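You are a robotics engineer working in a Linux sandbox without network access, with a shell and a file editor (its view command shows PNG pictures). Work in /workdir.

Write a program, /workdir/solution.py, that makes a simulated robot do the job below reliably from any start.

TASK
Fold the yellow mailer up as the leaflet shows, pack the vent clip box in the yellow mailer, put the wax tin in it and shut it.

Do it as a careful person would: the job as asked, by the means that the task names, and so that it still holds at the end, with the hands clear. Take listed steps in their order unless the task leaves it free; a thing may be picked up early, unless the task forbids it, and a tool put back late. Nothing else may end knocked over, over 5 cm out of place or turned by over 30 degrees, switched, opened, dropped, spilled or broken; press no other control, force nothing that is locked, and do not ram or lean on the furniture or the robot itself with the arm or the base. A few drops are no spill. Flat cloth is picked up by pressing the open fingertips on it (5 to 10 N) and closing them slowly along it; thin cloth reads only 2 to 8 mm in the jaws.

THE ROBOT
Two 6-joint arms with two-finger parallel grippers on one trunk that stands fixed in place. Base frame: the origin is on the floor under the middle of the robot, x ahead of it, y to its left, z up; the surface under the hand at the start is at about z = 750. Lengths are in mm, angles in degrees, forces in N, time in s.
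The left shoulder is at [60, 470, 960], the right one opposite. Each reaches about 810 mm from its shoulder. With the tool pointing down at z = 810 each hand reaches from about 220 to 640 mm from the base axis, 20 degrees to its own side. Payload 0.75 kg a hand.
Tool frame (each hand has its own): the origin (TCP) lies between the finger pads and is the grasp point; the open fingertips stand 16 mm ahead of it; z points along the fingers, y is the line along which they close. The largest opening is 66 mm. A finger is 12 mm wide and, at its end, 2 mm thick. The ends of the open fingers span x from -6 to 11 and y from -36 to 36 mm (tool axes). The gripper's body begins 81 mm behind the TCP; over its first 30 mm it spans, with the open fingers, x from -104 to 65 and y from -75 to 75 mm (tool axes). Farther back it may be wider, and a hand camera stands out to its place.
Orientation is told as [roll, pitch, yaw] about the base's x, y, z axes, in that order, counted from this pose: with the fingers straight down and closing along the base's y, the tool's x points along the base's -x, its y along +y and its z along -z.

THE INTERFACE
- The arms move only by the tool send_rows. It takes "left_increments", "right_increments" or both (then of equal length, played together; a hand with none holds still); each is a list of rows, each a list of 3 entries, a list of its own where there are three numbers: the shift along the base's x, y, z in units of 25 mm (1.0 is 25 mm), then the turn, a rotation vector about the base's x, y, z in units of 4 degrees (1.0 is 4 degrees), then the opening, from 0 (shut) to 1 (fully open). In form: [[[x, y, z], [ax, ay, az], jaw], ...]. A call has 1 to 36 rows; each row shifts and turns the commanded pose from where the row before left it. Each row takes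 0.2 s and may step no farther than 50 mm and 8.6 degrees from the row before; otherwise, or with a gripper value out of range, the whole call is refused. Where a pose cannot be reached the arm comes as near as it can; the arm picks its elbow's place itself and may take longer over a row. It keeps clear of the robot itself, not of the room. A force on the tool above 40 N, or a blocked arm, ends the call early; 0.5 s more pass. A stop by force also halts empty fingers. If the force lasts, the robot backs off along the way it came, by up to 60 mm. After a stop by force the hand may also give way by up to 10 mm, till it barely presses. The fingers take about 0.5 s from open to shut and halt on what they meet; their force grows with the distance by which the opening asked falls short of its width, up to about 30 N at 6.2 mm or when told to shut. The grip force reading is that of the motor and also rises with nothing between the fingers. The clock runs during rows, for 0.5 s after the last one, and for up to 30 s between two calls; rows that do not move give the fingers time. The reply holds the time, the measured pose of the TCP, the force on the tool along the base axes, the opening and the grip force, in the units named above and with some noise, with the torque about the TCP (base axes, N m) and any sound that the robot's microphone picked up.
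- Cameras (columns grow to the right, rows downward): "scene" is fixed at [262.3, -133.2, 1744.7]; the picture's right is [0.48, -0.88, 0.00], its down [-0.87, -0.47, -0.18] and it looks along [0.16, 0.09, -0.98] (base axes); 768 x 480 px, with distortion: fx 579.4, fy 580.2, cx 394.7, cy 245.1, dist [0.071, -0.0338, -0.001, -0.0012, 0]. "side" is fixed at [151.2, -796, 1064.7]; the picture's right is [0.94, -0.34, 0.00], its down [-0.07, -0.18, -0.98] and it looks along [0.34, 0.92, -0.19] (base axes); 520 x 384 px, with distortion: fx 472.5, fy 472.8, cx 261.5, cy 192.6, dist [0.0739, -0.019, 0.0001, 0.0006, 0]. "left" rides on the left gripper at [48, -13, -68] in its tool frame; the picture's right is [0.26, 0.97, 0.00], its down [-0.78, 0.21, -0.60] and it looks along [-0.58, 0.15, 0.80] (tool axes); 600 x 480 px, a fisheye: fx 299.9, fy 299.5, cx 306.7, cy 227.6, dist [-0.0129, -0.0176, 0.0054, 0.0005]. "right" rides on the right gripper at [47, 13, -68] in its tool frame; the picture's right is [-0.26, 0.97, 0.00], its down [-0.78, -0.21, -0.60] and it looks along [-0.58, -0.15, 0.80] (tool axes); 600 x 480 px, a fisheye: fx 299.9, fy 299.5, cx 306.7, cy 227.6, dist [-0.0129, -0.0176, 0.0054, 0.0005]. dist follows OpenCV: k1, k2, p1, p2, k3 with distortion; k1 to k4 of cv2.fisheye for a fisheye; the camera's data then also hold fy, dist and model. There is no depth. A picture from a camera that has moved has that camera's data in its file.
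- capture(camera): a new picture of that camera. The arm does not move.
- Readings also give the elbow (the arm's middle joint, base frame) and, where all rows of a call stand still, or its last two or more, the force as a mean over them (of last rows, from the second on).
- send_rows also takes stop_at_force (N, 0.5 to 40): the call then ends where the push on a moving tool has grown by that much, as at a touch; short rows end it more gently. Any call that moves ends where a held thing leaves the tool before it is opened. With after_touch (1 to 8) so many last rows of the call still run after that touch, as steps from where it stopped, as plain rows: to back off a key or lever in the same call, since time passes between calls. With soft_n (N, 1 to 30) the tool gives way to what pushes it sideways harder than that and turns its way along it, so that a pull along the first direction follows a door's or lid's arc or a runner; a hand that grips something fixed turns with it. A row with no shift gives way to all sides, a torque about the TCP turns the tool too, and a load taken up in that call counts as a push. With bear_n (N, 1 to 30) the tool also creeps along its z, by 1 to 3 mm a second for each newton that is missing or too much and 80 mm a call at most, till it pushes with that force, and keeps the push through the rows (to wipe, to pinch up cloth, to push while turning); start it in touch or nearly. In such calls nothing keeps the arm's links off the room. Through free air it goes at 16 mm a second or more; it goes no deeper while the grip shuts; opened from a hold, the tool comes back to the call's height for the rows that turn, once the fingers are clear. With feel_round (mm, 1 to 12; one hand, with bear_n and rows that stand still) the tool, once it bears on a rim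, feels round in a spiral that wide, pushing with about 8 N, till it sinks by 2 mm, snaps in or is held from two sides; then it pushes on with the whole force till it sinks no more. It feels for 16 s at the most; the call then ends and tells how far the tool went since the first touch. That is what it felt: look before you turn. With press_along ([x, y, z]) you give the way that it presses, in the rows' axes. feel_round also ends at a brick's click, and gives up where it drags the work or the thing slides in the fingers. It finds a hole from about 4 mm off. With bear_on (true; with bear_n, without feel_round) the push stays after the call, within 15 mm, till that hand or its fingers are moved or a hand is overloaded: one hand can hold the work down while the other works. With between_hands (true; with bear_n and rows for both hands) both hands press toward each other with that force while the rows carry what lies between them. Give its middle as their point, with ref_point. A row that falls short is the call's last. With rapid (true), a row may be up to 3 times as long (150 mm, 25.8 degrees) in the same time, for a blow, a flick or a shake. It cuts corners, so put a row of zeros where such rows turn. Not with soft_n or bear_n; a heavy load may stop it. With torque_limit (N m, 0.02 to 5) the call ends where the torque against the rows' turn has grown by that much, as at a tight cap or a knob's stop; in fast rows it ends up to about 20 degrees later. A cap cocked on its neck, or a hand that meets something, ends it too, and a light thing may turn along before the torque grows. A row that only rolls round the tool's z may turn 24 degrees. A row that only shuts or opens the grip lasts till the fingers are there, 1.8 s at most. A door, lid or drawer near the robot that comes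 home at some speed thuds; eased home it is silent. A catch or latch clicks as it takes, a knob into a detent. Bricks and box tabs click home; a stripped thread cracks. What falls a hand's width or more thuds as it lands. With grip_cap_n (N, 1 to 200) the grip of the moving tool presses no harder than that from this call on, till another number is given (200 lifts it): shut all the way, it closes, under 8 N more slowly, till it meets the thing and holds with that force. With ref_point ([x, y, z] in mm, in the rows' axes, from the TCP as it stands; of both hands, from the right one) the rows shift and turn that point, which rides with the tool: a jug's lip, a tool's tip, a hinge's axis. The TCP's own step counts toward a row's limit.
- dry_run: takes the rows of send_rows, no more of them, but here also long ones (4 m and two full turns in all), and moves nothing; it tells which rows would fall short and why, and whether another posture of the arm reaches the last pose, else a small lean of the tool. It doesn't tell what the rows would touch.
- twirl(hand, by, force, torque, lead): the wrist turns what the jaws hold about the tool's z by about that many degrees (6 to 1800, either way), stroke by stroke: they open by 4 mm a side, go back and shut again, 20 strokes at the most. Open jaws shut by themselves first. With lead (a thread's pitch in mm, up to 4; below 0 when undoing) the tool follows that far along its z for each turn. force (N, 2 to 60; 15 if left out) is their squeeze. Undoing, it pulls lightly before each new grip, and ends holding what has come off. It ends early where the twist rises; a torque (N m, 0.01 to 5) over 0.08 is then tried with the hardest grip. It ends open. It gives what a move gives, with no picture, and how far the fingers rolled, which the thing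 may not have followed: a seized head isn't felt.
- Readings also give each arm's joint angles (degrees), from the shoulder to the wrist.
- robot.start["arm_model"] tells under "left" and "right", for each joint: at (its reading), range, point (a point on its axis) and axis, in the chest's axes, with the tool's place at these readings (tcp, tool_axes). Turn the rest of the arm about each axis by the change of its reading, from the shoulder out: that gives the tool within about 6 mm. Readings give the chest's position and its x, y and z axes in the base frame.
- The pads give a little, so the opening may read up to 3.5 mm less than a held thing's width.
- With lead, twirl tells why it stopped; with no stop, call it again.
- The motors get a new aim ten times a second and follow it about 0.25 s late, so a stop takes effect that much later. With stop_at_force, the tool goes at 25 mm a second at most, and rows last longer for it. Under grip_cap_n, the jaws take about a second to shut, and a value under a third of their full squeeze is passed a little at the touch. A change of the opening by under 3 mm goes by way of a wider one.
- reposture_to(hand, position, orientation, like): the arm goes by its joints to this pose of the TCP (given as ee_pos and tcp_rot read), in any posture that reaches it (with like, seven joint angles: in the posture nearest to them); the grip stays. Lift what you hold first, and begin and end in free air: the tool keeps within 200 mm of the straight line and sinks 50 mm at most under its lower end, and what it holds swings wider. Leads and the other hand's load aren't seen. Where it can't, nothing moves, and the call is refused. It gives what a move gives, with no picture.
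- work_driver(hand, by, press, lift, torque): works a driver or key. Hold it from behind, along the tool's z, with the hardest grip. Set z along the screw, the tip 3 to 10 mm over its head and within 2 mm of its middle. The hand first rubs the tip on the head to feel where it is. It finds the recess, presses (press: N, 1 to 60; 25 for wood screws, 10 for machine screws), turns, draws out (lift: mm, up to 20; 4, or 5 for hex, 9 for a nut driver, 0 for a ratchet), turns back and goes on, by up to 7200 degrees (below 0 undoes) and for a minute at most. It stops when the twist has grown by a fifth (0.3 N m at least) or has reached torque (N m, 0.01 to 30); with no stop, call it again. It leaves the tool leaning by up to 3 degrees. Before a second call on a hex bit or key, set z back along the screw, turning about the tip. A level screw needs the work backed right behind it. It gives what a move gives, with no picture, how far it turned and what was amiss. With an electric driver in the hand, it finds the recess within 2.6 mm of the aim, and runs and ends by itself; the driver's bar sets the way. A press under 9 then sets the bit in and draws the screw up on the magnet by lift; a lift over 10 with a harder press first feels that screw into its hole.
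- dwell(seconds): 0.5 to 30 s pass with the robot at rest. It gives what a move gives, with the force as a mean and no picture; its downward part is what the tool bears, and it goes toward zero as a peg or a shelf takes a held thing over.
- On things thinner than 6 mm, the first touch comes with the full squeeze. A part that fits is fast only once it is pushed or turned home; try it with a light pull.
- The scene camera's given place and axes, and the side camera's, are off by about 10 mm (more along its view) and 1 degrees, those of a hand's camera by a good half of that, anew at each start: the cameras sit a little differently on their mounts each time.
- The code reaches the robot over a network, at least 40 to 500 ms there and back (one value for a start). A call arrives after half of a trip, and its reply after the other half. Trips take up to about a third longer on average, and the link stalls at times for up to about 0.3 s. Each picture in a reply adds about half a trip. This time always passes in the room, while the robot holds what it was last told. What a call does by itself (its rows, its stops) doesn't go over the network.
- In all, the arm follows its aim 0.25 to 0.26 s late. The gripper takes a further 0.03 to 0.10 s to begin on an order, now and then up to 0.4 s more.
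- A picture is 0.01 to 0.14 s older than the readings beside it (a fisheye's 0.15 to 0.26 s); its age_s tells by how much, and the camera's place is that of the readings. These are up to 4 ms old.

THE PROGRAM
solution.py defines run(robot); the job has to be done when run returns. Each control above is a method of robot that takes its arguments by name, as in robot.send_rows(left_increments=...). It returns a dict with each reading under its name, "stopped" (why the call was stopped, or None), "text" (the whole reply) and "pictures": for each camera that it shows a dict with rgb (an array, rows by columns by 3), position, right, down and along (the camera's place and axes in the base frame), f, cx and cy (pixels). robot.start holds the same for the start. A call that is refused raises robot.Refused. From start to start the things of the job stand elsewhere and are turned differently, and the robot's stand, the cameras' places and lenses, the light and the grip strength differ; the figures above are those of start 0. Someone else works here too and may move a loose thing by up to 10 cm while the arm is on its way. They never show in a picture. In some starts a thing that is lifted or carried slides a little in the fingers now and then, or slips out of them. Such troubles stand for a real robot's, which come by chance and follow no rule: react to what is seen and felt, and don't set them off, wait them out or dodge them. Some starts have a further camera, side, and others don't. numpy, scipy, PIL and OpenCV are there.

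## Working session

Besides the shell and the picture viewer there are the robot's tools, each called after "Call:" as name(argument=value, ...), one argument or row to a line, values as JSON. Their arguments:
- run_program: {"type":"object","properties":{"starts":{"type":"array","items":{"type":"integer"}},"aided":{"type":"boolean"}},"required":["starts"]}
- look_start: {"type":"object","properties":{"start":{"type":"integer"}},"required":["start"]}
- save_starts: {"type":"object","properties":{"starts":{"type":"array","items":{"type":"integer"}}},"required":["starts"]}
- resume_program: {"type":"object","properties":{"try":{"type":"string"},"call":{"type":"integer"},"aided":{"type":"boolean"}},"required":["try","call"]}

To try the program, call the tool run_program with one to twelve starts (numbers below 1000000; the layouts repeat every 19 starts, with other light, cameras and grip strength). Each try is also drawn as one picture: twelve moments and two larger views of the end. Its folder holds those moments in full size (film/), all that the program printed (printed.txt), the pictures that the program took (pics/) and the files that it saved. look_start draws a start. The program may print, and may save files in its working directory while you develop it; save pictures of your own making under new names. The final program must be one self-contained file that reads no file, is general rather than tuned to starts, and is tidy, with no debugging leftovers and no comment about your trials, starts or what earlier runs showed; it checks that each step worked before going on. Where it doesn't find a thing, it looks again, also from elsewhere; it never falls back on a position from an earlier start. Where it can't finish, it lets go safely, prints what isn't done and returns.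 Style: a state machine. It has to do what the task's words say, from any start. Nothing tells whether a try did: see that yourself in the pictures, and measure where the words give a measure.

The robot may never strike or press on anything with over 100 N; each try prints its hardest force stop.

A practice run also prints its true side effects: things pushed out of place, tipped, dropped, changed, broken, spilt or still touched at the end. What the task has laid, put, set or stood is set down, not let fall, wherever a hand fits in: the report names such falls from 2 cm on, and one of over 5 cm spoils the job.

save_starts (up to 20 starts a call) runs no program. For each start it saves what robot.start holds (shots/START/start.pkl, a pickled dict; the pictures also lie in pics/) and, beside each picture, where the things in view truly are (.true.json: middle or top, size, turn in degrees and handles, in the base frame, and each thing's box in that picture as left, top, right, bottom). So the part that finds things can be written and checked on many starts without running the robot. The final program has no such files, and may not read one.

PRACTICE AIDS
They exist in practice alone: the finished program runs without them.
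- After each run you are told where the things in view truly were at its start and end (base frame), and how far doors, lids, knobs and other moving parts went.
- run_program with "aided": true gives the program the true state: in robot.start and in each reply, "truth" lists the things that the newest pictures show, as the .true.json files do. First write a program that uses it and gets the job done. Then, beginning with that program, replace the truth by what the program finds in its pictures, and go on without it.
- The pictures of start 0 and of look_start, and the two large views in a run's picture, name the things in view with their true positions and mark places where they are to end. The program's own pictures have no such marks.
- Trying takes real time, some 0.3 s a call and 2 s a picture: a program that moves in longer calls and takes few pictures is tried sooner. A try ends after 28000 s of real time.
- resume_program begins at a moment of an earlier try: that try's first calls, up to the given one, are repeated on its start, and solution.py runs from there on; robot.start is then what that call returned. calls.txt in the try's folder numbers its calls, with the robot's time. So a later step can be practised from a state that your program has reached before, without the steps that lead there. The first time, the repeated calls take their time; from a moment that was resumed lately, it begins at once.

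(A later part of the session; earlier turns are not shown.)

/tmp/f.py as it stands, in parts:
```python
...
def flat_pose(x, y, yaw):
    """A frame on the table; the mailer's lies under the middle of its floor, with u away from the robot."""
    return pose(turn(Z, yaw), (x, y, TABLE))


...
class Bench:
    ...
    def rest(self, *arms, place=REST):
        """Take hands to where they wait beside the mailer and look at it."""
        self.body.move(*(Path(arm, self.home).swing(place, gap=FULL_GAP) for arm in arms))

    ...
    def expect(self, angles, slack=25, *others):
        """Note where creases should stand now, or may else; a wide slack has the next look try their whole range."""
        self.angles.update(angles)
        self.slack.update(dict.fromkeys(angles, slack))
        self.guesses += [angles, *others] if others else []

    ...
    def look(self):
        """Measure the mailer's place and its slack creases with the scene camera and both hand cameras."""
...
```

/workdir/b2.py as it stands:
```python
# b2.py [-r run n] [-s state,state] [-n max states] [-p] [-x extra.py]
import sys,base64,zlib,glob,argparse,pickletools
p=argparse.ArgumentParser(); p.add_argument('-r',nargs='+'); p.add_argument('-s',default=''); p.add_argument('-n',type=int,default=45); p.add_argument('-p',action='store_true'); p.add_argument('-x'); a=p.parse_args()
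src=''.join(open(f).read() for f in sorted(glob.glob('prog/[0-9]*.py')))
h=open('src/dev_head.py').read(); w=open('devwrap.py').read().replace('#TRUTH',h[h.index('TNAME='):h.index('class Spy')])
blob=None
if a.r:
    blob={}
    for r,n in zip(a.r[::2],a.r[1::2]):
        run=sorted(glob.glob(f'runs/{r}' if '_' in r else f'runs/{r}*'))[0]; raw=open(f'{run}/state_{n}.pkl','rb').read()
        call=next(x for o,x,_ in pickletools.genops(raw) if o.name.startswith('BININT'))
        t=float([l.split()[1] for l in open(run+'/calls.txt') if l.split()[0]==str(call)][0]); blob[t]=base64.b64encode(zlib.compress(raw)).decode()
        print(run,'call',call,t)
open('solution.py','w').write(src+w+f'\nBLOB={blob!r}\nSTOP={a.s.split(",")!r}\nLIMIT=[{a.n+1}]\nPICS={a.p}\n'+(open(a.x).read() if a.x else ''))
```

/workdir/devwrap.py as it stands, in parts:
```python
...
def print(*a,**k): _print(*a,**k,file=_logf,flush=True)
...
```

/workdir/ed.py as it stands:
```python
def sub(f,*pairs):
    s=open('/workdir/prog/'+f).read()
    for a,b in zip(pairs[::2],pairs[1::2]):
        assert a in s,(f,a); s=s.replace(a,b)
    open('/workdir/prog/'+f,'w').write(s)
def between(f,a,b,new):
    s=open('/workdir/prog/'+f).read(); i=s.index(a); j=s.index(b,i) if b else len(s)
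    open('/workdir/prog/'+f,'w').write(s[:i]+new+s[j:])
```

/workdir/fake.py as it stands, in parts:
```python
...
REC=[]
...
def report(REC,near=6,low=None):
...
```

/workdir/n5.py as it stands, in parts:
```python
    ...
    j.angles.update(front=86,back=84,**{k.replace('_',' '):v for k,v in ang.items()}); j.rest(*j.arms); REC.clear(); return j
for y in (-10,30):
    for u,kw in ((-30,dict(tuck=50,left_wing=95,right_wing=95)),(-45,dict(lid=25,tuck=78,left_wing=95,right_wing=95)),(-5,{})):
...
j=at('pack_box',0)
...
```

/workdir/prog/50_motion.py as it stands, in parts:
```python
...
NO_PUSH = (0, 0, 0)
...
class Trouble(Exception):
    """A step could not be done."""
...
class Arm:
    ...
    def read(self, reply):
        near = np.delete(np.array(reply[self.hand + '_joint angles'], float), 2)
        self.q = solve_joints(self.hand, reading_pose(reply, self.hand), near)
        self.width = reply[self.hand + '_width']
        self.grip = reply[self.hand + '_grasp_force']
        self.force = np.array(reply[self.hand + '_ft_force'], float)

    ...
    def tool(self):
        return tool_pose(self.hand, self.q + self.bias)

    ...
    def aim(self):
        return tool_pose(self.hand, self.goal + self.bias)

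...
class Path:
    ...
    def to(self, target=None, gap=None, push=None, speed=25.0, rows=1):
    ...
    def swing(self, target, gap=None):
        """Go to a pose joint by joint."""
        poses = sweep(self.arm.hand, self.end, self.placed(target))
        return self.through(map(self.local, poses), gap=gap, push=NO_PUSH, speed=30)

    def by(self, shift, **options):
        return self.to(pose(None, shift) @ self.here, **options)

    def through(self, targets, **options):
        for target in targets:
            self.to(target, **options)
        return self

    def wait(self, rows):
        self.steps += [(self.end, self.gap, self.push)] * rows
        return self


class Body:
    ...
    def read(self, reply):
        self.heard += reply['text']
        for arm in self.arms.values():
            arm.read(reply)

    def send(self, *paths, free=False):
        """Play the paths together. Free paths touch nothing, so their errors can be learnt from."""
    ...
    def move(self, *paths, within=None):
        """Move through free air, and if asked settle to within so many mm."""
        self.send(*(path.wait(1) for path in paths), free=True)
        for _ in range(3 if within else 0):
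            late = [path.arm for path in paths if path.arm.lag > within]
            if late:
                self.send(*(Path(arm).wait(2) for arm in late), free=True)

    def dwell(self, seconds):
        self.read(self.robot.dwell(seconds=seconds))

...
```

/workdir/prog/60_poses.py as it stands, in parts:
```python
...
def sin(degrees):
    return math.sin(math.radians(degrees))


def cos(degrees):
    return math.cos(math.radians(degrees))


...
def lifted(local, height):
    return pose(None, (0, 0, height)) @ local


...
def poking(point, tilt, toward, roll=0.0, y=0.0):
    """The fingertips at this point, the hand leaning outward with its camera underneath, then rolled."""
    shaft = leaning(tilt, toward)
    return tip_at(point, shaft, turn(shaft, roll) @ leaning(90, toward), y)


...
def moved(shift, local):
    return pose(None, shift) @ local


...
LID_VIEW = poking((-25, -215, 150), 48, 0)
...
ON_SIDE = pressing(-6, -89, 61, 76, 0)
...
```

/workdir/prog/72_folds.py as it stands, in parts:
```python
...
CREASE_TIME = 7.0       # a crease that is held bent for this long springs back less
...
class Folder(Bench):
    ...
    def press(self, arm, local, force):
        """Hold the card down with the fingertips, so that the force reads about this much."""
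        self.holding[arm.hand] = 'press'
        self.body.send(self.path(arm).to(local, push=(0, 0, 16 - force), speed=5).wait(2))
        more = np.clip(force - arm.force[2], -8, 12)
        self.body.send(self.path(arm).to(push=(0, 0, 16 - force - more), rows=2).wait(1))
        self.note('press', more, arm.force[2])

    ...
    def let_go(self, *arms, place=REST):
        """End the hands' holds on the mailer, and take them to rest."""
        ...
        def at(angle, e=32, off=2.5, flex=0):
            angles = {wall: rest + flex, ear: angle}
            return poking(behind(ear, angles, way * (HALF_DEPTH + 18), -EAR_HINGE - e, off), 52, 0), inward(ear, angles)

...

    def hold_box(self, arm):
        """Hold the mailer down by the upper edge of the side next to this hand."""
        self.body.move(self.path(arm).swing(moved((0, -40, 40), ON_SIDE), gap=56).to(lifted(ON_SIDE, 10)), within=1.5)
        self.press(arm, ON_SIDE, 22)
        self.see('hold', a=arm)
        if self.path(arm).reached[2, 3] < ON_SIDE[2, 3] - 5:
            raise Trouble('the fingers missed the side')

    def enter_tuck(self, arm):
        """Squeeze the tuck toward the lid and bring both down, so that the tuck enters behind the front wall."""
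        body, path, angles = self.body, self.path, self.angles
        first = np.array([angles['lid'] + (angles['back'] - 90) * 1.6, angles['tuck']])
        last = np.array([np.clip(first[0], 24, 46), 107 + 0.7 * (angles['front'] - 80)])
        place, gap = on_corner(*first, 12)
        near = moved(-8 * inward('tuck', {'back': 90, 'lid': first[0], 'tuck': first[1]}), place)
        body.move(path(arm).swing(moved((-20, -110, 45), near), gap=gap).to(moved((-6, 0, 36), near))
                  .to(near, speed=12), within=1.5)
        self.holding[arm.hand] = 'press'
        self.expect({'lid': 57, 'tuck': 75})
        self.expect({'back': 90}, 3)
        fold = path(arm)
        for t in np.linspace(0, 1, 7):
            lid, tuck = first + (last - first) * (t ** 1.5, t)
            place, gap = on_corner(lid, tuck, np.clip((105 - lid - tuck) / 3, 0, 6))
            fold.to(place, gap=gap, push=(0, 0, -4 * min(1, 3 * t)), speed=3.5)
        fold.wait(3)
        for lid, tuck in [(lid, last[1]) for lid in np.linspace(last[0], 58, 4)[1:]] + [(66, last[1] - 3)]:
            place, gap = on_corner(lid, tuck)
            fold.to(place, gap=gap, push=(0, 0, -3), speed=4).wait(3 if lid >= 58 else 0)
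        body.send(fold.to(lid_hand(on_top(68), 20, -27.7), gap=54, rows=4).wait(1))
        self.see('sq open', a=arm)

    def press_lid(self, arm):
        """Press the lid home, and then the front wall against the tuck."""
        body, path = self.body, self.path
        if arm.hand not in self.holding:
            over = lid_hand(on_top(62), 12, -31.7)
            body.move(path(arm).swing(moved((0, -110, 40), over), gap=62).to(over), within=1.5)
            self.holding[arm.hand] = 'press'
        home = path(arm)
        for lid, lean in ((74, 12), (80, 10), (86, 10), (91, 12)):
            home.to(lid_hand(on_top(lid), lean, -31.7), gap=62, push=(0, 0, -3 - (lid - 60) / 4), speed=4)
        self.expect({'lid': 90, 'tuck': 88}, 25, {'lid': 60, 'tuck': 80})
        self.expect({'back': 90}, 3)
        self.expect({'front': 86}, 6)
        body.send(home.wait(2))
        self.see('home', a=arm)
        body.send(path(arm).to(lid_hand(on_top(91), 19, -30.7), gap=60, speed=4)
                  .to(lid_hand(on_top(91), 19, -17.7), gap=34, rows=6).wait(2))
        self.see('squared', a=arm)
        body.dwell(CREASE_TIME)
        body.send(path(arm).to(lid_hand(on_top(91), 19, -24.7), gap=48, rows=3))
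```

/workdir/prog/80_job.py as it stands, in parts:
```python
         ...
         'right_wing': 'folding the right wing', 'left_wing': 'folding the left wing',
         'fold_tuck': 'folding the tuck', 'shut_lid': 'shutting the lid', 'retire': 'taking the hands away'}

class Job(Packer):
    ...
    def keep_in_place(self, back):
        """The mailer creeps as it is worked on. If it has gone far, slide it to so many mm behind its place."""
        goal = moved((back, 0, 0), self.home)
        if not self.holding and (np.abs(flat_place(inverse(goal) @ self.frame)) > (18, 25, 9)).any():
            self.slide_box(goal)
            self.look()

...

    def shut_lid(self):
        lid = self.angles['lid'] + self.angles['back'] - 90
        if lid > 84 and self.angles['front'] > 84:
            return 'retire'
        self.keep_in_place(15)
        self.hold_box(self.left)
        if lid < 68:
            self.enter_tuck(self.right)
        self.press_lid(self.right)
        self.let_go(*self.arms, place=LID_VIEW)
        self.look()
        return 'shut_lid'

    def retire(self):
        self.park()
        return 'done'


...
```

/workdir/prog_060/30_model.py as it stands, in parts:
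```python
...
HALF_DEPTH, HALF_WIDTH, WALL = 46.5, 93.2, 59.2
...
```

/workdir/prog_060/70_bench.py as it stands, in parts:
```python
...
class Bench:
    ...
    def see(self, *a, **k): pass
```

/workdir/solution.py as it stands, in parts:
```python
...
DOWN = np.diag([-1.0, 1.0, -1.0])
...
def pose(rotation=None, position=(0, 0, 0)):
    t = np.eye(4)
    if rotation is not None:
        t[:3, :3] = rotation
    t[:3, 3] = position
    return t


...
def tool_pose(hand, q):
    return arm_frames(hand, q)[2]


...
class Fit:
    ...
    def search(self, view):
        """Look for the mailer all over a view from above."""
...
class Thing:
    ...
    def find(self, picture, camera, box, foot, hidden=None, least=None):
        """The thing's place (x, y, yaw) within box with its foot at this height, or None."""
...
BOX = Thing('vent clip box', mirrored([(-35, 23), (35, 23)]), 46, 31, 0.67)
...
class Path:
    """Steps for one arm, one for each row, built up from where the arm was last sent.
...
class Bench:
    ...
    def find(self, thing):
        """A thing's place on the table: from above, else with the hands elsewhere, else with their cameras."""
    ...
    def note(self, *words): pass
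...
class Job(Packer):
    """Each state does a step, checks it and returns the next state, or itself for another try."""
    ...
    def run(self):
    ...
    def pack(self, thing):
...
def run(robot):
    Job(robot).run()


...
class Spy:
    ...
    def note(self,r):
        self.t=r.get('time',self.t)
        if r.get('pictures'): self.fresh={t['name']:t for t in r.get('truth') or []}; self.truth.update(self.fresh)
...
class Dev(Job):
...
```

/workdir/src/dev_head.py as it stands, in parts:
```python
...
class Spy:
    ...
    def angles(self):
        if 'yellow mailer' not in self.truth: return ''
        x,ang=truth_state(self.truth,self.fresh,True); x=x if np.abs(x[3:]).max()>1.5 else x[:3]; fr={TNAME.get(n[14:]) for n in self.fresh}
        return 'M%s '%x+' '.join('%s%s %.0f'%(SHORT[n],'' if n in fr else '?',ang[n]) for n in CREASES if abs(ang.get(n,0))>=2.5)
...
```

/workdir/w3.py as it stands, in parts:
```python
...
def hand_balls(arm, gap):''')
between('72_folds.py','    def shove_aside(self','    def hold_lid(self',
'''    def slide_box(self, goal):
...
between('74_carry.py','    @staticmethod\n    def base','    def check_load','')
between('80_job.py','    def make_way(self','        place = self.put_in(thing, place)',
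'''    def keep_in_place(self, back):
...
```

```bash
cd /workdir && python3 - <<'E'
from ed import *
between('72_folds.py','    def hold_box(self, arm):','    def enter_tuck','''    def hold_box(self, arm):
        """Hold the mailer down by the top of the side next to this hand, with the fingertips out of the wing's way."""
        place, way = ON_SIDE, self.path(arm).swing(moved((0, -40, 40), ON_SIDE), gap=50)
        for _ in range(3):
            self.body.move(way.to(lifted(place, 10), push=NO_PUSH, speed=15), within=1.5)
            self.press(arm, place, 22)
            self.see('hold', a=arm)
            way = self.path(arm)
            miss = (ON_SIDE - way.reached)[:3, 3]
            if miss[2] > 5:
                break
            if abs(miss[1]) < 2.5:
                return
            place = moved((0, 0.7 * miss[1], 0), place)
            way.to(way.reached, push=NO_PUSH, rows=2).by((0, 0, 8), speed=4)
        raise Trouble('the fingers missed the side')

    def raise_lid(self, arm):
        """Get under the tuck from the side, and bend a lid that hangs forward back past upright."""
        body, path = self.body, self.path

        def under(angle):
            return poking((HALF_DEPTH - 98 * sin(angle), -62, WALL + 98 * cos(angle)), 66, 0)

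        entry = under(min(81, self.angles['lid'] + 45))
        body.move(path(arm).swing(moved((0, -70, 15), entry), gap=0).to(moved((0, -42, 0), entry)), within=2)
        self.expect({'lid': 15, 'tuck': 50})
        body.send(path(arm).to(entry, speed=8).through(map(under, range(70, -31, -10)), speed=8).wait(2))
        self.see('raised', a=arm)
        body.dwell(CREASE_TIME)
        body.move(path(arm).through(map(under, range(-20, 61, 10)), speed=12).by((0, -70, 10)))

''')
sub('72_folds.py',"(angles['back'] - 90) * 1.6, angles['tuck']])","(angles['back'] - 90) * 1.6, min(angles['tuck'], 54)])",
"""        self.see('home', a=arm)
""","""        self.see('home', a=arm)
        if arm.tool[2, 3] > arm.aim[2, 3] + 3:
            raise Trouble('the lid does not go home')
""")
between('80_job.py','    def shut_lid(self):','    def retire','''    def lid_angle(self):
        return self.angles['lid'] + self.angles['back'] - 90

    def is_shut(self):
        return self.lid_angle() > 83 and self.angles['front'] > 84

    def shut_lid(self):
        if self.is_shut():
            return 'retire'
        self.keep_in_place(15)
        self.hold_box(self.left)
        if self.lid_angle() > 10:
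            self.expect({'lid': self.angles['lid']})
            self.look()
        if self.lid_angle() < 60:       # only from here on can the tuck be behind the front wall
            if self.lid_angle() > 28:
                self.raise_lid(self.right)
                self.rest(self.right)
                self.look()
            self.enter_tuck(self.right)
        self.press_lid(self.right)
        self.let_go(*self.arms, place=LID_VIEW)
        self.look()
        return 'retire' if self.is_shut() else 'shut_lid'

''')
E
cat > n6.py <<'E'
import sys; sys.argv=['x','0']
exec(open('n5.py').read().split("for y in")[0].split("\n",1)[1])
for y in (-10,30):
  for u in (0,25):
    for lid,tuck in ((52,50),(34,64),(57,75)):
        print(y,u,lid,tuck); j=at('shut_lid',y,lid=lid,tuck=tuck,left_wing=95,right_wing=95); j.angles['back']=90; j.frame=flat_pose(350+u,y,0); j.hold_box(j.left); j.raise_lid(j.right); j.rest(j.right)
        for r in REC: r['free']=True
        report(REC[:4] if u else REC)
E
python3 n6.py; grep -n "def settle" -B32 -A30 prog/45_track.py
```

```text
-10 0 52 50
  shut_lid/raise_lid r: f--tuck -5@20/41; f+-tuck -5@22/41; f--lid 0@24/41   
  shut_lid/raise_lid r: f+-tuck -5@10/22; f--tuck -5@10/22; f--lid -0@8/22   
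-10 0 34 64
  shut_lid/raise_lid r: f+-tuck -5@20/40; f--tuck -5@20/40; f--lid 1@24/40   
  shut_lid/raise_lid r: f+-tuck -5@10/22; f--tuck -5@10/22; f--lid -0@8/22   
-10 0 57 75
  shut_lid/raise_lid r: f--tuck -5@20/41; f+-tuck -5@22/41; f--lid 0@24/41   
  shut_lid/raise_lid r: f+-tuck -5@10/22; f--tuck -5@10/22; f--lid -0@8/22   
-10 25 52 50
  shut_lid/hold_box l: f+-lid 4@12/14; f+-left wing 4@12/14; f--left wing 6@12/14   
-10 25 34 64
  shut_lid/hold_box l: f+-left wing 4@12/14   
-10 25 57 75
  shut_lid/hold_box l: f+-left wing 4@12/14; f+-lid 4@12/14; f--left wing 5@12/14   
30 0 52 50
  shut_lid/hold_box l: f+-lid 4@12/14; f+-left wing 4@12/14; f--left wing 6@12/14   
  shut_lid/raise_lid r: f--tuck -5@20/41; f+-tuck -5@22/41; f--lid 0@24/41   
  shut_lid/raise_lid r: f+-tuck -5@10/22; f--tuck -5@10/22; f--lid -0@8/22   
30 0 34 64
  shut_lid/hold_box l: f+-left wing 4@12/14   
  shut_lid/raise_lid r: f+-tuck -5@20/40; f--tuck -5@20/40; f--lid 1@24/40   
  shut_lid/raise_lid r: f+-tuck -5@10/22; f--tuck -5@10/22; f--lid -0@8/22   
30 0 57 75
  shut_lid/hold_box l: f+-left wing 4@12/14; f+-lid 4@12/14; f--left wing 5@12/14   
  shut_lid/raise_lid r: f--tuck -5@20/41; f+-tuck -5@22/41; f--lid 0@24/41   
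  shut_lid/raise_lid r: f+-tuck -5@10/22; f--tuck -5@10/22; f--lid -0@8/22   
30 25 52 50
30 25 34 64
30 25 57 75
159-        self.doubt = np.sqrt(np.diag(np.linalg.inv(normal)))
160-        self.count = (np.abs(error + change @ slopes) < 1.5).sum()
161-        self.share = self.count / max(1, sum(part[3] for part in found))
162-
163-    def misfit(self, x):
164-        shape = SKIN.shape(*self.state(x))
165-        return sum(view.misfit(*shape, shift) for view, shift in zip(self.views, self.shifts(x)))
166-
167-    def scan(self, name):
168-        """Try the whole range of one crease."""
169-        k = 3 + self.names.index(name)
170-        angles = np.r_[self.x[k], 2:95 if name == 'lid' else 150:8]
171-        self.x = min((np.r_[self.x[:k], angle, self.x[k + 1:]] for angle in angles),
172-                     key=lambda x: self.misfit(x) + 3 * abs(x[k] - self.first[k]))
173-
174-    def search(self, view):
175-        """Look for the mailer all over a view from above."""
176-        cell, box = 4.0, (100, 700, -450, 450)
177-        seen = top_view(view.lens, view.camera, view.known * (2 * view.yellow - 1), box, TABLE + 30, cell)
178-        here, best = self.x.copy(), -np.inf
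179-        window = (here[0] - 140, here[0] + 260, here[1] - 240, here[1] + 240)
180-        seen = cv2.copyMakeBorder(seen, 20, 20, 20, 20, cv2.BORDER_CONSTANT)
181-        for yaw in range(-44, 45, 4):
182-            x = np.r_[here[:2], yaw, here[3:]]
183-            drawn = view.draw(*SKIN.shape(*self.state(x)), zoom=1)
184-            drawn = top_view(view.lens, view.camera, drawn, window, TABLE + 30, cell)
185-            _, score, _, at = cv2.minMaxLoc(cv2.matchTemplate(seen, drawn, cv2.TM_CCORR))
186-            if score > best:
187-                best = score
188-                self.x = np.r_[box[0] + (at[1] - 20) * cell + 140, box[2] + (at[0] - 20) * cell + 240, x[2:]]
189-        self.first[:3] = self.x[:3]
190-
191:    def settle(self):
192-        self.refine(24)
193-        self.refine(14)
194-        for name, spread in zip(self.names, self.spread[3:]):
195-            if spread > 20:
196-                self.scan(name)
197-        for reach in (14, 8, 5, 3):
198-            self.refine(reach)
199-        self.merit = self.count * (1.5 - 0.5 / max(self.share, 0.1)) - self.misfit(self.x) / 60
200-        return self
```

```bash
cd /workdir && cat > x3.py <<'E'
LAY={(349,65):'',(367,-27):'C1',(351,-79):'E',(348,-52):'',(353,0):'W',(378,115):'D',(357,-109):'E'}
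def case(s):
    c=[t['centre'] for t in s.body.robot.start['truth'] if t['name']=='yellow mailer'][0]
    k=min(LAY,key=lambda k:abs(k[0]-c[0])+abs(k[1]-c[1])); return LAY[k] if abs(k[0]-c[0])+abs(k[1]-c[1])<3 else ''
def first(s): return s.tries[s.state]==1
def _enter_tuck(s,arm):
    if case(s)=='E' and first(s):
        print('FORCED shallow tuck'); s.angles['front']-=50; Job.enter_tuck(s,arm); s.angles['front']+=50; return
    Job.enter_tuck(s,arm)
    if case(s)=='C1' and first(s): raise Trouble('FORCED after enter')
Dev.enter_tuck=_enter_tuck
def _hold(s,arm):
    global ON_SIDE
    old=ON_SIDE
    if case(s)=='W' and first(s): print('FORCED deep hold'); ON_SIDE=moved((0,9,0),old)
    try: Job.hold_box(s,arm)
    finally: ON_SIDE=old
Dev.hold_box=_hold
def _pack(s,thing):
    if first(s) and case(s)=='D' and thing is BOX:
        arm=s.left; s.body.move(Path(arm).swing(pose(DOWN,[330,330,1080]))); q=arm.q.copy(); p=Path(arm)
        for k in np.linspace(0,1,30): p.to(tool_pose('left',q+np.array([0,0,0,0,(-40-q[4])*k,0])+arm.bias))
        s.body.send(p); print('FORCED flip',q,arm.q)
        raise Trouble('FORCED flip')
    return Job.pack(s,thing)
Dev.pack=_pack
def _rp(self,**k):
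    r=self.r.reposture_to(**k); self.calls+=1; self.note(r); print('   reposture',r['left_joint angles'],r['stopped']); return r
Spy.reposture_to=_rp
E
cat > tail.py <<'E'
# tail.py run marker [n]: the condensed logs from a state on, with earlier troubles
import re,subprocess,sys,glob
for d in sorted(glob.glob('/workdir/runs/%s_*'%sys.argv[1])):
    s=d.split('start')[1]
    o=subprocess.run(['python3','/workdir/sm.py',sys.argv[1],s],capture_output=True,text=True).stdout
    o=re.sub(r' (LT|LI|RW|LW) \d+(\(\d+\))?',lambda m: m.group(0) if m.group(1)[1]=='W' and not 84<int(m.group(0).split()[1].split('(')[0])<112 else '',o)
    i=o.find(sys.argv[2]+'@'); print('##',s,' ; '.join(x[:300] for x in o[:i].split(' ; ') if re.search('While|FORCED|repost|!',x))[:900],'...',o[i-2:].strip()[:int(sys.argv[3]) if len(sys.argv)>3 else 1500])
E
python3 b2.py -p -x x3.py && python3 -m py_compile solution.py
```

```text
(no output)
```

Call:
run_program(
  starts=[115,116,118,122,123,125],
  aided=true,
)

```text
start 115: the program ran to its end; ended at 910 s after 401 calls; force stops 0; side effects: none; picture: runs/064_start115/film.png
truly, at the start (base frame, mm): yellow mailer middle [353.0, 0.0, 751.0], turned -69.0 degrees; vent clip box middle [478.0, 285.0, 758.0], turned -34.0 degrees; yellow mailer inside top [357.0, 1.0, 753.0], turned -69.0 degrees; wax tin middle [531.0, -134.0, 758.0], turned -68.0 degrees; yellow mailer right front ear middle [322.0, -130.0, 751.0], turned to -0.0 degrees (shut 90.0, open 0.0); yellow mailer right outer wall middle [396.0, -115.0, 751.0], turned to -0.0 degrees (shut 90.0, open 0.0); yellow mailer right wall top middle [408.0, -146.0, 751.0], turned to -0.0 degrees (shut 90.0, open 0.0); yellow mailer front wall middle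 [282.0, -27.0, 751.0], turned to 0.0 degrees (shut 90.0, open 0.0); yellow mailer right inner wall middle [419.0, -176.0, 751.0], turned to -0.0 degrees (shut 90.0, open 0.0); yellow mailer right back ear middle [461.0, -77.0, 751.0], turned to 0.0 degrees (shut 90.0, open 0.0); yellow mailer back wall middle [424.0, 26.0, 751.0], turned to -0.0 degrees (shut 90.0, open 0.0); yellow mailer left front ear middle [245.0, 76.0, 751.0], turned to -0.0 degrees (shut 90.0, open 0.0); yellow mailer right lid wing middle [530.0, -44.0, 751.0], turned to 0.0 degrees (shut 90.0, open 0.0); yellow mailer left back ear middle [384.0, 129.0, 751.0], turned to 0.0 degrees (shut 90.0, open 0.0); yellow mailer left inner wall middle [287.0, 175.0, 751.0], turned to -0.0 degrees (shut 90.0, open 0.0); yellow mailer left wall top middle [298.0, 146.0, 751.0], turned to -0.0 degrees (shut 90.0, open 0.0)
truly, at the end (base frame, mm): yellow mailer middle [359.0, 0.0, 752.0], turned -93.0 degrees; vent clip box middle [361.0, 41.0, 761.0], turned -4.0 degrees; yellow mailer inside top [363.0, 0.0, 753.0], turned -93.0 degrees; wax tin middle [361.0, -28.0, 761.0], turned -81.0 degrees; pivot cap middle [315.0, 415.0, 756.0], turned -90.0 degrees; green cloth middle [308.0, -466.0, 769.0]; spoiler middle [315.0, 500.0, 758.0], turned -90.0 degrees; yellow mailer right wall top middle [355.0, -90.0, 811.0], turned to 82.2 degrees (shut 90.0, open 0.0); yellow mailer left wall top middle [363.0, 90.0, 810.0], turned to 95.0 degrees (shut 90.0, open 0.0); pivot cap middle [380.0, 515.0, 756.0], turned -90.0 degrees; pink cloth middle [461.0, -488.0, 764.0]; yellow mailer left lid wing middle [363.0, 83.0, 796.0], turned to 89.0 degrees (shut 90.0, open 0.0); yellow mailer left front ear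 middle [336.0, 91.0, 780.0], turned to 89.4 degrees (shut 90.0, open 0.0); yellow mailer right lid wing middle [356.0, -80.0, 796.0], turned to 95.7 degrees (shut 90.0, open 0.0); yellow mailer right outer wall middle [355.0, -93.0, 781.0], turned to 89.6 degrees (shut 90.0, open 0.0); yellow mailer right front ear middle [328.0, -89.0, 780.0], turned to 89.4 degrees (shut 90.0, open 0.0)
truly, parts that move: yellow mailer right front ear turns from 90 (shut) to 0 (open) degrees: -0 at the start, -14.8 to 144.7 on the way, 89.4 at the end; yellow mailer right outer wall turns from 90 (shut) to 0 (open) degrees: -0 at the start, -0 to 90.4 on the way, 89.6 at the end; yellow mailer right wall top turns from 90 (shut) to 0 (open) degrees: -0 at the start, -0.8 to 86.8 on the way, 82.2 at the end; yellow mailer front wall turns from 90 (shut) to 0 (open) degrees: 0 at the start, 0 to 143.6 on the way, 89.2 at the end; yellow mailer right inner wall turns from 90 (shut) to 0 (open) degrees: -0 at the start, -0 to 107 on the way, 97.1 at the end; yellow mailer right back ear turns from 90 (shut) to 0 (open) degrees: 0 at the start, -6.2 to 142 on the way, 89.4 at the end; yellow mailer back wall turns from 90 (shut) to 0 (open) degrees: -0 at the start, -0 to 138.8 on the way, 91.3 at the end; yellow mailer left front ear turns from 90 (shut) to 0 (open) degrees: -0 at the start, -14.8 to 151.2 on the way, 89.4 at the end

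start 116: the program ran to its end; ended at 823 s after 372 calls; force stops 0; side effects: none; picture: runs/064_start116/film.png
truly, at the start (base frame, mm): yellow mailer middle [349.0, 65.0, 751.0], turned -106.0 degrees; vent clip box middle [538.0, 235.0, 758.0], turned 8.0 degrees; yellow mailer inside top [353.0, 64.0, 753.0], turned -106.0 degrees; wax tin middle [555.0, -213.0, 758.0], turned -40.0 degrees; yellow mailer left outer wall middle [382.0, 183.0, 751.0], turned to -0.0 degrees (shut 90.0, open 0.0); yellow mailer left wall top middle [391.0, 215.0, 751.0], turned to -0.0 degrees (shut 90.0, open 0.0); yellow mailer left inner wall middle [400.0, 245.0, 751.0], turned to -0.0 degrees (shut 90.0, open 0.0); yellow mailer left front ear middle [307.0, 191.0, 751.0], turned to -0.0 degrees (shut 90.0, open 0.0); yellow mailer left back ear middle [451.0, 150.0, 751.0], turned to 0.0 degrees (shut 90.0, open 0.0); yellow mailer front wall middle [276.0, 85.0, 751.0], turned to 0.0 degrees (shut 90.0, open 0.0); yellow mailer back wall middle [422.0, 44.0, 751.0], turned to -0.0 degrees (shut 90.0, open 0.0); yellow mailer left lid wing middle [521.0, 123.0, 751.0], turned to 0.0 degrees (shut 90.0, open 0.0); yellow mailer lid middle [494.0, 24.0, 751.0], turned to -0.0 degrees (shut 90.0, open 0.0); green cloth middle [308.0, -416.0, 769.0]; pink cloth middle [461.0, -438.0, 764.0]; yellow mailer right front ear middle [247.0, -21.0, 751.0], turned to -0.0 degrees (shut 90.0, open 0.0)
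truly, at the end (base frame, mm): yellow mailer middle [362.0, 26.0, 751.0], turned -90.0 degrees; vent clip box middle [366.0, 61.0, 761.0], turned 1.0 degrees; yellow mailer inside top [366.0, 26.0, 753.0], turned -90.0 degrees; wax tin middle [368.0, -1.0, 761.0], turned -50.0 degrees; green cloth middle [308.0, -416.0, 769.0]; pivot cap middle [315.0, 465.0, 756.0], turned -90.0 degrees; yellow mailer left wall top middle [362.0, 116.0, 811.0], turned to 82.2 degrees (shut 90.0, open 0.0); pink cloth middle [461.0, -438.0, 764.0]; yellow mailer left front ear middle [335.0, 116.0, 780.0], turned to 89.4 degrees (shut 90.0, open 0.0); yellow mailer left outer wall middle [362.0, 120.0, 781.0], turned to 89.6 degrees (shut 90.0, open 0.0); yellow mailer left inner wall middle [362.0, 112.0, 783.0], turned to 97.0 degrees (shut 90.0, open 0.0); yellow mailer left lid wing middle [365.0, 106.0, 787.0], turned to 94.6 degrees (shut 90.0, open 0.0); spoiler middle [315.0, 550.0, 758.0], turned -90.0 degrees; yellow mailer left back ear middle [388.0, 116.0, 779.0], turned to 89.4 degrees (shut 90.0, open 0.0); yellow mailer right wall top middle [363.0, -64.0, 811.0], turned to 78.5 degrees (shut 90.0, open 0.0); pivot cap middle [380.0, 565.0, 756.0], turned -90.0 degrees
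truly, parts that move: yellow mailer left outer wall turns from 90 (shut) to 0 (open) degrees: -0 at the start, -0.1 to 90.6 on the way, 89.6 at the end; yellow mailer left wall top turns from 90 (shut) to 0 (open) degrees: -0 at the start, -0.9 to 95.2 on the way, 82.2 at the end; yellow mailer left inner wall turns from 90 (shut) to 0 (open) degrees: -0 at the start, -0 to 108.7 on the way, 97 at the end; yellow mailer left front ear turns from 90 (shut) to 0 (open) degrees: -0 at the start, -14.1 to 148.6 on the way, 89.4 at the end; yellow mailer left back ear turns from 90 (shut) to 0 (open) degrees: 0 at the start, -4.9 to 145.5 on the way, 89.4 at the end; yellow mailer front wall turns from 90 (shut) to 0 (open) degrees: 0 at the start, 0 to 143.2 on the way, 89.2 at the end; yellow mailer back wall turns from 90 (shut) to 0 (open) degrees: -0 at the start, -0 to 138 on the way, 91.3 at the end; yellow mailer left lid wing turns from 90 (shut) to 0 (open) degrees: 0 at the start, 0 to 172 on the way, 94.6 at the end

start 118: the program ran to its end; ended at 1112 s after 479 calls; force stops 0; side effects: none; picture: runs/064_start118/film.png
truly, at the start (base frame, mm): yellow mailer middle [378.0, 115.0, 751.0], turned -75.0 degrees; vent clip box middle [420.0, 338.0, 758.0], turned 91.0 degrees; yellow mailer inside top [382.0, 116.0, 753.0], turned -75.0 degrees; wax tin middle [339.0, -185.0, 758.0], turned 13.0 degrees; yellow mailer right front ear middle [336.0, -11.0, 751.0], turned to -0.0 degrees (shut 90.0, open 0.0); yellow mailer right outer wall middle [411.0, -4.0, 751.0], turned to -0.0 degrees (shut 90.0, open 0.0); yellow mailer right wall top middle [419.0, -36.0, 751.0], turned to -0.0 degrees (shut 90.0, open 0.0);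 yellow mailer right inner wall middle [428.0, -66.0, 751.0], turned to -0.0 degrees (shut 90.0, open 0.0); yellow mailer left back ear middle [420.0, 240.0, 751.0], turned to 0.0 degrees (shut 90.0, open 0.0); yellow mailer left wall top middle [336.0, 265.0, 751.0], turned to -0.0 degrees (shut 90.0, open 0.0); yellow mailer front wall middle [305.0, 94.0, 751.0], turned to 0.0 degrees (shut 90.0, open 0.0); yellow mailer left outer wall middle [345.0, 233.0, 751.0], turned to -0.0 degrees (shut 90.0, open 0.0); yellow mailer left inner wall middle [328.0, 296.0, 751.0], turned to -0.0 degrees (shut 90.0, open 0.0); yellow mailer left lid wing middle [495.0, 254.0, 751.0], turned to 0.0 degrees (shut 90.0, open 0.0); yellow mailer right back ear middle [479.0, 28.0, 751.0], turned to 0.0 degrees (shut 90.0, open 0.0); yellow mailer back wall middle [451.0, 135.0, 751.0], turned to -0.0 degrees (shut 90.0, open 0.0)
truly, at the end (base frame, mm): yellow mailer middle [366.0, 32.0, 751.0], turned -90.0 degrees; vent clip box middle [370.0, 71.0, 761.0], turned 175.0 degrees; yellow mailer inside top [370.0, 32.0, 753.0], turned -90.0 degrees; wax tin middle [370.0, 4.0, 761.0], turned 5.0 degrees; green cloth middle [308.0, -416.0, 769.0]; pivot cap middle [315.0, 465.0, 756.0], turned -90.0 degrees; yellow mailer left wall top middle [366.0, 122.0, 811.0], turned to 80.7 degrees (shut 90.0, open 0.0); pink cloth middle [461.0, -438.0, 764.0]; yellow mailer left front ear middle [340.0, 122.0, 780.0], turned to 89.4 degrees (shut 90.0, open 0.0); yellow mailer left outer wall middle [366.0, 125.0, 781.0], turned to 89.6 degrees (shut 90.0, open 0.0); yellow mailer left inner wall middle [366.0, 118.0, 783.0], turned to 98.5 degrees (shut 90.0, open 0.0); yellow mailer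 left lid wing middle [371.0, 111.0, 787.0], turned to 96.3 degrees (shut 90.0, open 0.0); yellow mailer left back ear middle [393.0, 122.0, 780.0], turned to 89.4 degrees (shut 90.0, open 0.0); spoiler middle [315.0, 550.0, 758.0], turned -90.0 degrees; yellow mailer right wall top middle [365.0, -58.0, 811.0], turned to 78.0 degrees (shut 90.0, open 0.0); pivot cap middle [380.0, 565.0, 756.0], turned -90.0 degrees
truly, parts that move: yellow mailer right front ear turns from 90 (shut) to 0 (open) degrees: -0 at the start, -11.1 to 146.5 on the way, 89.4 at the end; yellow mailer right outer wall turns from 90 (shut) to 0 (open) degrees: -0 at the start, -0.1 to 90.6 on the way, 89.6 at the end; yellow mailer right wall top turns from 90 (shut) to 0 (open) degrees: -0 at the start, -1 to 83.7 on the way, 78 at the end; yellow mailer right inner wall turns from 90 (shut) to 0 (open) degrees: -0 at the start, -0 to 105.8 on the way, 101.1 at the end; yellow mailer left back ear turns from 90 (shut) to 0 (open) degrees: 0 at the start, -5.4 to 146.3 on the way, 89.4 at the end; yellow mailer left wall top turns from 90 (shut) to 0 (open) degrees: -0 at the start, -0.9 to 92.7 on the way, 80.7 at the end; yellow mailer front wall turns from 90 (shut) to 0 (open) degrees: 0 at the start, 0 to 141.8 on the way, 89.3 at the end; yellow mailer left outer wall turns from 90 (shut) to 0 (open) degrees: -0 at the start, -0.2 to 90.6 on the way, 89.6 at the end

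start 122: the program ran to its end; ended at 1407 s after 579 calls; force stops 0; side effects: none; picture: runs/064_start122/film.png
truly, at the start (base frame, mm): yellow mailer middle [357.0, -109.0, 751.0], turned -96.0 degrees; vent clip box middle [462.0, 168.0, 758.0], turned -141.0 degrees; yellow mailer inside top [361.0, -109.0, 753.0], turned -96.0 degrees; wax tin middle [591.0, -323.0, 758.0], turned -115.0 degrees; yellow mailer left inner wall middle [378.0, 78.0, 751.0], turned to -0.0 degrees (shut 90.0, open 0.0); yellow mailer left wall top middle [375.0, 46.0, 751.0], turned to -0.0 degrees (shut 90.0, open 0.0); yellow mailer left outer wall middle [371.0, 13.0, 751.0], turned to -0.0 degrees (shut 90.0, open 0.0); yellow mailer left front ear middle [295.0, 9.0, 751.0], turned to -0.0 degrees (shut 90.0, open 0.0); yellow mailer left back ear middle [443.0, -8.0, 751.0], turned to 0.0 degrees (shut 90.0, open 0.0); yellow mailer right inner wall middle [336.0, -296.0, 751.0], turned to -0.0 degrees (shut 90.0, open 0.0); yellow mailer right wall top middle [340.0, -264.0, 751.0], turned to -0.0 degrees (shut 90.0, open 0.0); yellow mailer front wall middle [282.0, -101.0, 751.0], turned to 0.0 degrees (shut 90.0, open 0.0); yellow mailer right back ear middle [419.0, -227.0, 751.0], turned to 0.0 degrees (shut 90.0, open 0.0); yellow mailer left lid wing middle [518.0, -23.0, 751.0], turned to 0.0 degrees (shut 90.0, open 0.0); yellow mailer right outer wall middle [343.0, -231.0, 751.0], turned to -0.0 degrees (shut 90.0, open 0.0); yellow mailer right lid wing middle [495.0, -228.0, 751.0], turned to 0.0 degrees (shut 90.0, open 0.0)
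truly, at the end (base frame, mm): yellow mailer middle [365.0, -24.0, 751.0], turned -91.0 degrees; vent clip box middle [372.0, 16.0, 761.0], turned -180.0 degrees; yellow mailer inside top [369.0, -24.0, 753.0], turned -91.0 degrees; wax tin middle [373.0, -52.0, 761.0], turned -123.0 degrees; yellow mailer right lid wing middle [407.0, -105.0, 858.0], turned to 95.5 degrees (shut 90.0, open 0.0); yellow mailer right wall top middle [363.0, -114.0, 811.0], turned to 78.4 degrees (shut 90.0, open 0.0); yellow mailer right outer wall middle [363.0, -117.0, 781.0], turned to 89.5 degrees (shut 90.0, open 0.0); yellow mailer right front ear middle [333.0, -113.0, 782.0], turned to 89.3 degrees (shut 90.0, open 0.0); yellow mailer left lid wing middle [410.0, 56.0, 858.0], turned to 94.9 degrees (shut 90.0, open 0.0); yellow mailer left wall top middle [366.0, 67.0, 811.0], turned to 88.5 degrees (shut 90.0, open 0.0); yellow mailer right inner wall middle [363.0, -110.0, 783.0], turned to 100.8 degrees (shut 90.0, open 0.0); yellow mailer right back ear middle [393.0, -114.0, 782.0], turned to 89.3 degrees (shut 90.0, open 0.0); pivot cap middle [315.0, 315.0, 756.0], turned -90.0 degrees; yellow mailer left front ear middle [336.0, 67.0, 782.0], turned to 89.3 degrees (shut 90.0, open 0.0); yellow mailer left outer wall middle [366.0, 70.0, 781.0], turned to 89.4 degrees (shut 90.0, open 0.0); yellow mailer left inner wall middle [366.0, 63.0, 782.0], turned to 90.8 degrees (shut 90.0, open 0.0)
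truly, parts that move: yellow mailer left inner wall turns from 90 (shut) to 0 (open) degrees: -0 at the start, -0 to 102.2 on the way, 90.8 at the end; yellow mailer left wall top turns from 90 (shut) to 0 (open) degrees: -0 at the start, -1.3 to 99.2 on the way, 88.5 at the end; yellow mailer left outer wall turns from 90 (shut) to 0 (open) degrees: -0 at the start, -0.1 to 90.5 on the way, 89.4 at the end; yellow mailer left front ear turns from 90 (shut) to 0 (open) degrees: -0 at the start, -17.1 to 149.2 on the way, 89.3 at the end; yellow mailer left back ear turns from 90 (shut) to 0 (open) degrees: 0 at the start, -5.8 to 145.5 on the way, 89.5 at the end; yellow mailer right inner wall turns from 90 (shut) to 0 (open) degrees: -0 at the start, -0 to 105.9 on the way, 100.8 at the end; yellow mailer right wall top turns from 90 (shut) to 0 (open) degrees: -0 at the start, -0.8 to 85.4 on the way, 78.4 at the end; yellow mailer front wall turns from 90 (shut) to 0 (open) degrees: 0 at the start, 0 to 144.2 on the way, 82.4 at the end

start 123: the program ran to its end; ended at 948 s after 446 calls; force stops 0; side effects: none; picture: runs/064_start123/film.png
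truly, at the start (base frame, mm): yellow mailer middle [367.0, -27.0, 751.0], turned -109.0 degrees; vent clip box middle [343.0, 211.0, 758.0], turned 36.0 degrees; yellow mailer inside top [371.0, -29.0, 753.0], turned -109.0 degrees; wax tin middle [520.0, -273.0, 758.0], turned 160.0 degrees; yellow mailer left front ear middle [333.0, 101.0, 751.0], turned to -0.0 degrees (shut 90.0, open 0.0); yellow mailer right outer wall middle [326.0, -144.0, 751.0], turned to -0.0 degrees (shut 90.0, open 0.0); yellow mailer right wall top middle [315.0, -175.0, 751.0], turned to -0.0 degrees (shut 90.0, open 0.0); yellow mailer right inner wall middle [305.0, -205.0, 751.0], turned to -0.0 degrees (shut 90.0, open 0.0); yellow mailer right front ear middle [260.0, -107.0, 751.0], turned to -0.0 degrees (shut 90.0, open 0.0); yellow mailer left outer wall middle [408.0, 89.0, 751.0], turned to -0.0 degrees (shut 90.0, open 0.0); yellow mailer left wall top middle [418.0, 120.0, 751.0], turned to -0.0 degrees (shut 90.0, open 0.0); yellow mailer right back ear middle [401.0, -156.0, 751.0], turned to 0.0 degrees (shut 90.0, open 0.0); yellow mailer left inner wall middle [429.0, 150.0, 751.0], turned to -0.0 degrees (shut 90.0, open 0.0); yellow mailer front wall middle [296.0, -2.0, 751.0], turned to 0.0 degrees (shut 90.0, open 0.0); yellow mailer back wall middle [439.0, -53.0, 751.0], turned to -0.0 degrees (shut 90.0, open 0.0); yellow mailer left back ear middle [474.0, 52.0, 751.0], turned to 0.0 degrees (shut 90.0, open 0.0)
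truly, at the end (base frame, mm): yellow mailer middle [373.0, -14.0, 751.0], turned -86.0 degrees; vent clip box middle [375.0, 26.0, 761.0], turned 1.0 degrees; yellow mailer inside top [377.0, -14.0, 753.0], turned -86.0 degrees; wax tin middle [380.0, -40.0, 761.0], turned 154.0 degrees; pivot cap middle [315.0, 365.0, 756.0], turned -90.0 degrees; spoiler middle [315.0, 450.0, 758.0], turned -90.0 degrees; pivot cap middle [380.0, 465.0, 756.0], turned -90.0 degrees; green cloth middle [308.0, -516.0, 769.0]; yellow mailer right wall top middle [378.0, -104.0, 811.0], turned to 77.7 degrees (shut 90.0, open 0.0); orange cloth middle [497.0, 390.0, 757.0]; yellow mailer right front ear middle [352.0, -106.0, 780.0], turned to 89.4 degrees (shut 90.0, open 0.0); yellow mailer left wall top middle [367.0, 76.0, 811.0], turned to 78.8 degrees (shut 90.0, open 0.0); yellow mailer right outer wall middle [379.0, -108.0, 781.0], turned to 89.6 degrees (shut 90.0, open 0.0); yellow mailer right inner wall middle [378.0, -101.0, 783.0], turned to 101.5 degrees (shut 90.0, open 0.0); yellow mailer right lid wing middle [382.0, -94.0, 789.0], turned to 95.0 degrees (shut 90.0, open 0.0); yellow mailer right back ear middle [406.0, -103.0, 780.0], turned to 89.4 degrees (shut 90.0, open 0.0)
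truly, parts that move: yellow mailer left front ear turns from 90 (shut) to 0 (open) degrees: -0 at the start, -17.7 to 148.3 on the way, 89.4 at the end; yellow mailer right outer wall turns from 90 (shut) to 0 (open) degrees: -0 at the start, -0.1 to 90.5 on the way, 89.6 at the end; yellow mailer right wall top turns from 90 (shut) to 0 (open) degrees: -0 at the start, -0.8 to 83.2 on the way, 77.7 at the end; yellow mailer right inner wall turns from 90 (shut) to 0 (open) degrees: -0 at the start, -0 to 106.6 on the way, 101.5 at the end; yellow mailer right front ear turns from 90 (shut) to 0 (open) degrees: -0 at the start, -17.7 to 147.1 on the way, 89.4 at the end; yellow mailer left outer wall turns from 90 (shut) to 0 (open) degrees: -0 at the start, -0.2 to 90.5 on the way, 89.6 at the end; yellow mailer left wall top turns from 90 (shut) to 0 (open) degrees: -0 at the start, -1.3 to 93.8 on the way, 78.8 at the end; yellow mailer right back ear turns from 90 (shut) to 0 (open) degrees: 0 at the start, -5.6 to 144.7 on the way, 89.4 at the end

start 125: the program ran to its end; ended at 1244 s after 582 calls; force stops 0; side effects: none; picture: runs/064_start125/film.png
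truly, at the start (base frame, mm): yellow mailer middle [351.0, -79.0, 751.0], turned -87.0 degrees; vent clip box middle [490.0, 162.0, 758.0], turned -86.0 degrees; yellow mailer inside top [355.0, -79.0, 753.0], turned -87.0 degrees; wax tin middle [498.0, -309.0, 758.0], turned -136.0 degrees; yellow mailer right outer wall middle [358.0, -202.0, 751.0], turned to -0.0 degrees (shut 90.0, open 0.0); yellow mailer right wall top middle [360.0, -235.0, 751.0], turned to -0.0 degrees (shut 90.0, open 0.0); yellow mailer right inner wall middle [362.0, -266.0, 751.0], turned to -0.0 degrees (shut 90.0, open 0.0); yellow mailer left inner wall middle [341.0, 109.0, 751.0], turned to -0.0 degrees (shut 90.0, open 0.0); yellow mailer left wall top middle [343.0, 77.0, 751.0], turned to -0.0 degrees (shut 90.0, open 0.0); yellow mailer right back ear middle [432.0, -185.0, 751.0], turned to 0.0 degrees (shut 90.0, open 0.0); yellow mailer right front ear middle [283.0, -193.0, 751.0], turned to -0.0 degrees (shut 90.0, open 0.0); yellow mailer left outer wall middle [345.0, 44.0, 751.0], turned to -0.0 degrees (shut 90.0, open 0.0); yellow mailer left front ear middle [271.0, 27.0, 751.0], turned to -0.0 degrees (shut 90.0, open 0.0); yellow mailer left back ear middle [420.0, 35.0, 751.0], turned to 0.0 degrees (shut 90.0, open 0.0); yellow mailer right lid wing middle [507.0, -174.0, 751.0], turned to 0.0 degrees (shut 90.0, open 0.0); yellow mailer back wall middle [428.0, -75.0, 751.0], turned to -0.0 degrees (shut 90.0, open 0.0)
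truly, at the end (base frame, mm): yellow mailer middle [369.0, -7.0, 751.0], turned -89.0 degrees; vent clip box middle [373.0, 39.0, 761.0], turned 5.0 degrees; yellow mailer inside top [373.0, -7.0, 753.0], turned -89.0 degrees; wax tin middle [379.0, -27.0, 761.0], turned -140.0 degrees; yellow mailer right lid wing middle [412.0, -97.0, 858.0], turned to 65.0 degrees (shut 90.0, open 0.0); yellow mailer right wall top middle [370.0, -97.0, 811.0], turned to 78.7 degrees (shut 90.0, open 0.0); yellow mailer left lid wing middle [408.0, 73.0, 858.0], turned to 95.6 degrees (shut 90.0, open 0.0); yellow mailer left wall top middle [368.0, 83.0, 811.0], turned to 83.3 degrees (shut 90.0, open 0.0); pivot cap middle [315.0, 315.0, 756.0], turned -90.0 degrees; yellow mailer right front ear middle [339.0, -98.0, 782.0], turned to 89.3 degrees (shut 90.0, open 0.0); yellow mailer right outer wall middle [370.0, -101.0, 781.0], turned to 89.6 degrees (shut 90.0, open 0.0); yellow mailer right inner wall middle [370.0, -94.0, 783.0], turned to 100.5 degrees (shut 90.0, open 0.0); yellow mailer left front ear middle [337.0, 83.0, 782.0], turned to 89.3 degrees (shut 90.0, open 0.0); yellow mailer left outer wall middle [367.0, 86.0, 781.0], turned to 89.5 degrees (shut 90.0, open 0.0); yellow mailer right back ear middle [399.0, -97.0, 781.0], turned to 89.3 degrees (shut 90.0, open 0.0); yellow mailer left inner wall middle [368.0, 79.0, 783.0], turned to 95.9 degrees (shut 90.0, open 0.0)
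truly, parts that move: yellow mailer right outer wall turns from 90 (shut) to 0 (open) degrees: -0 at the start, -0 to 90.6 on the way, 89.6 at the end; yellow mailer right wall top turns from 90 (shut) to 0 (open) degrees: -0 at the start, -0.9 to 85.4 on the way, 78.7 at the end; yellow mailer right inner wall turns from 90 (shut) to 0 (open) degrees: -0 at the start, -0 to 108.7 on the way, 100.5 at the end; yellow mailer left inner wall turns from 90 (shut) to 0 (open) degrees: -0 at the start, -0 to 100.7 on the way, 95.9 at the end; yellow mailer left wall top turns from 90 (shut) to 0 (open) degrees: -0 at the start, -1.4 to 96.8 on the way, 83.3 at the end; yellow mailer right back ear turns from 90 (shut) to 0 (open) degrees: 0 at the start, -5.5 to 141.9 on the way, 89.3 at the end; yellow mailer right front ear turns from 90 (shut) to 0 (open) degrees: -0 at the start, -17 to 147.4 on the way, 89.3 at the end; yellow mailer left outer wall turns from 90 (shut) to 0 (open) degrees: -0 at the start, -0.1 to 90.5 on the way, 89.5 at the end
```

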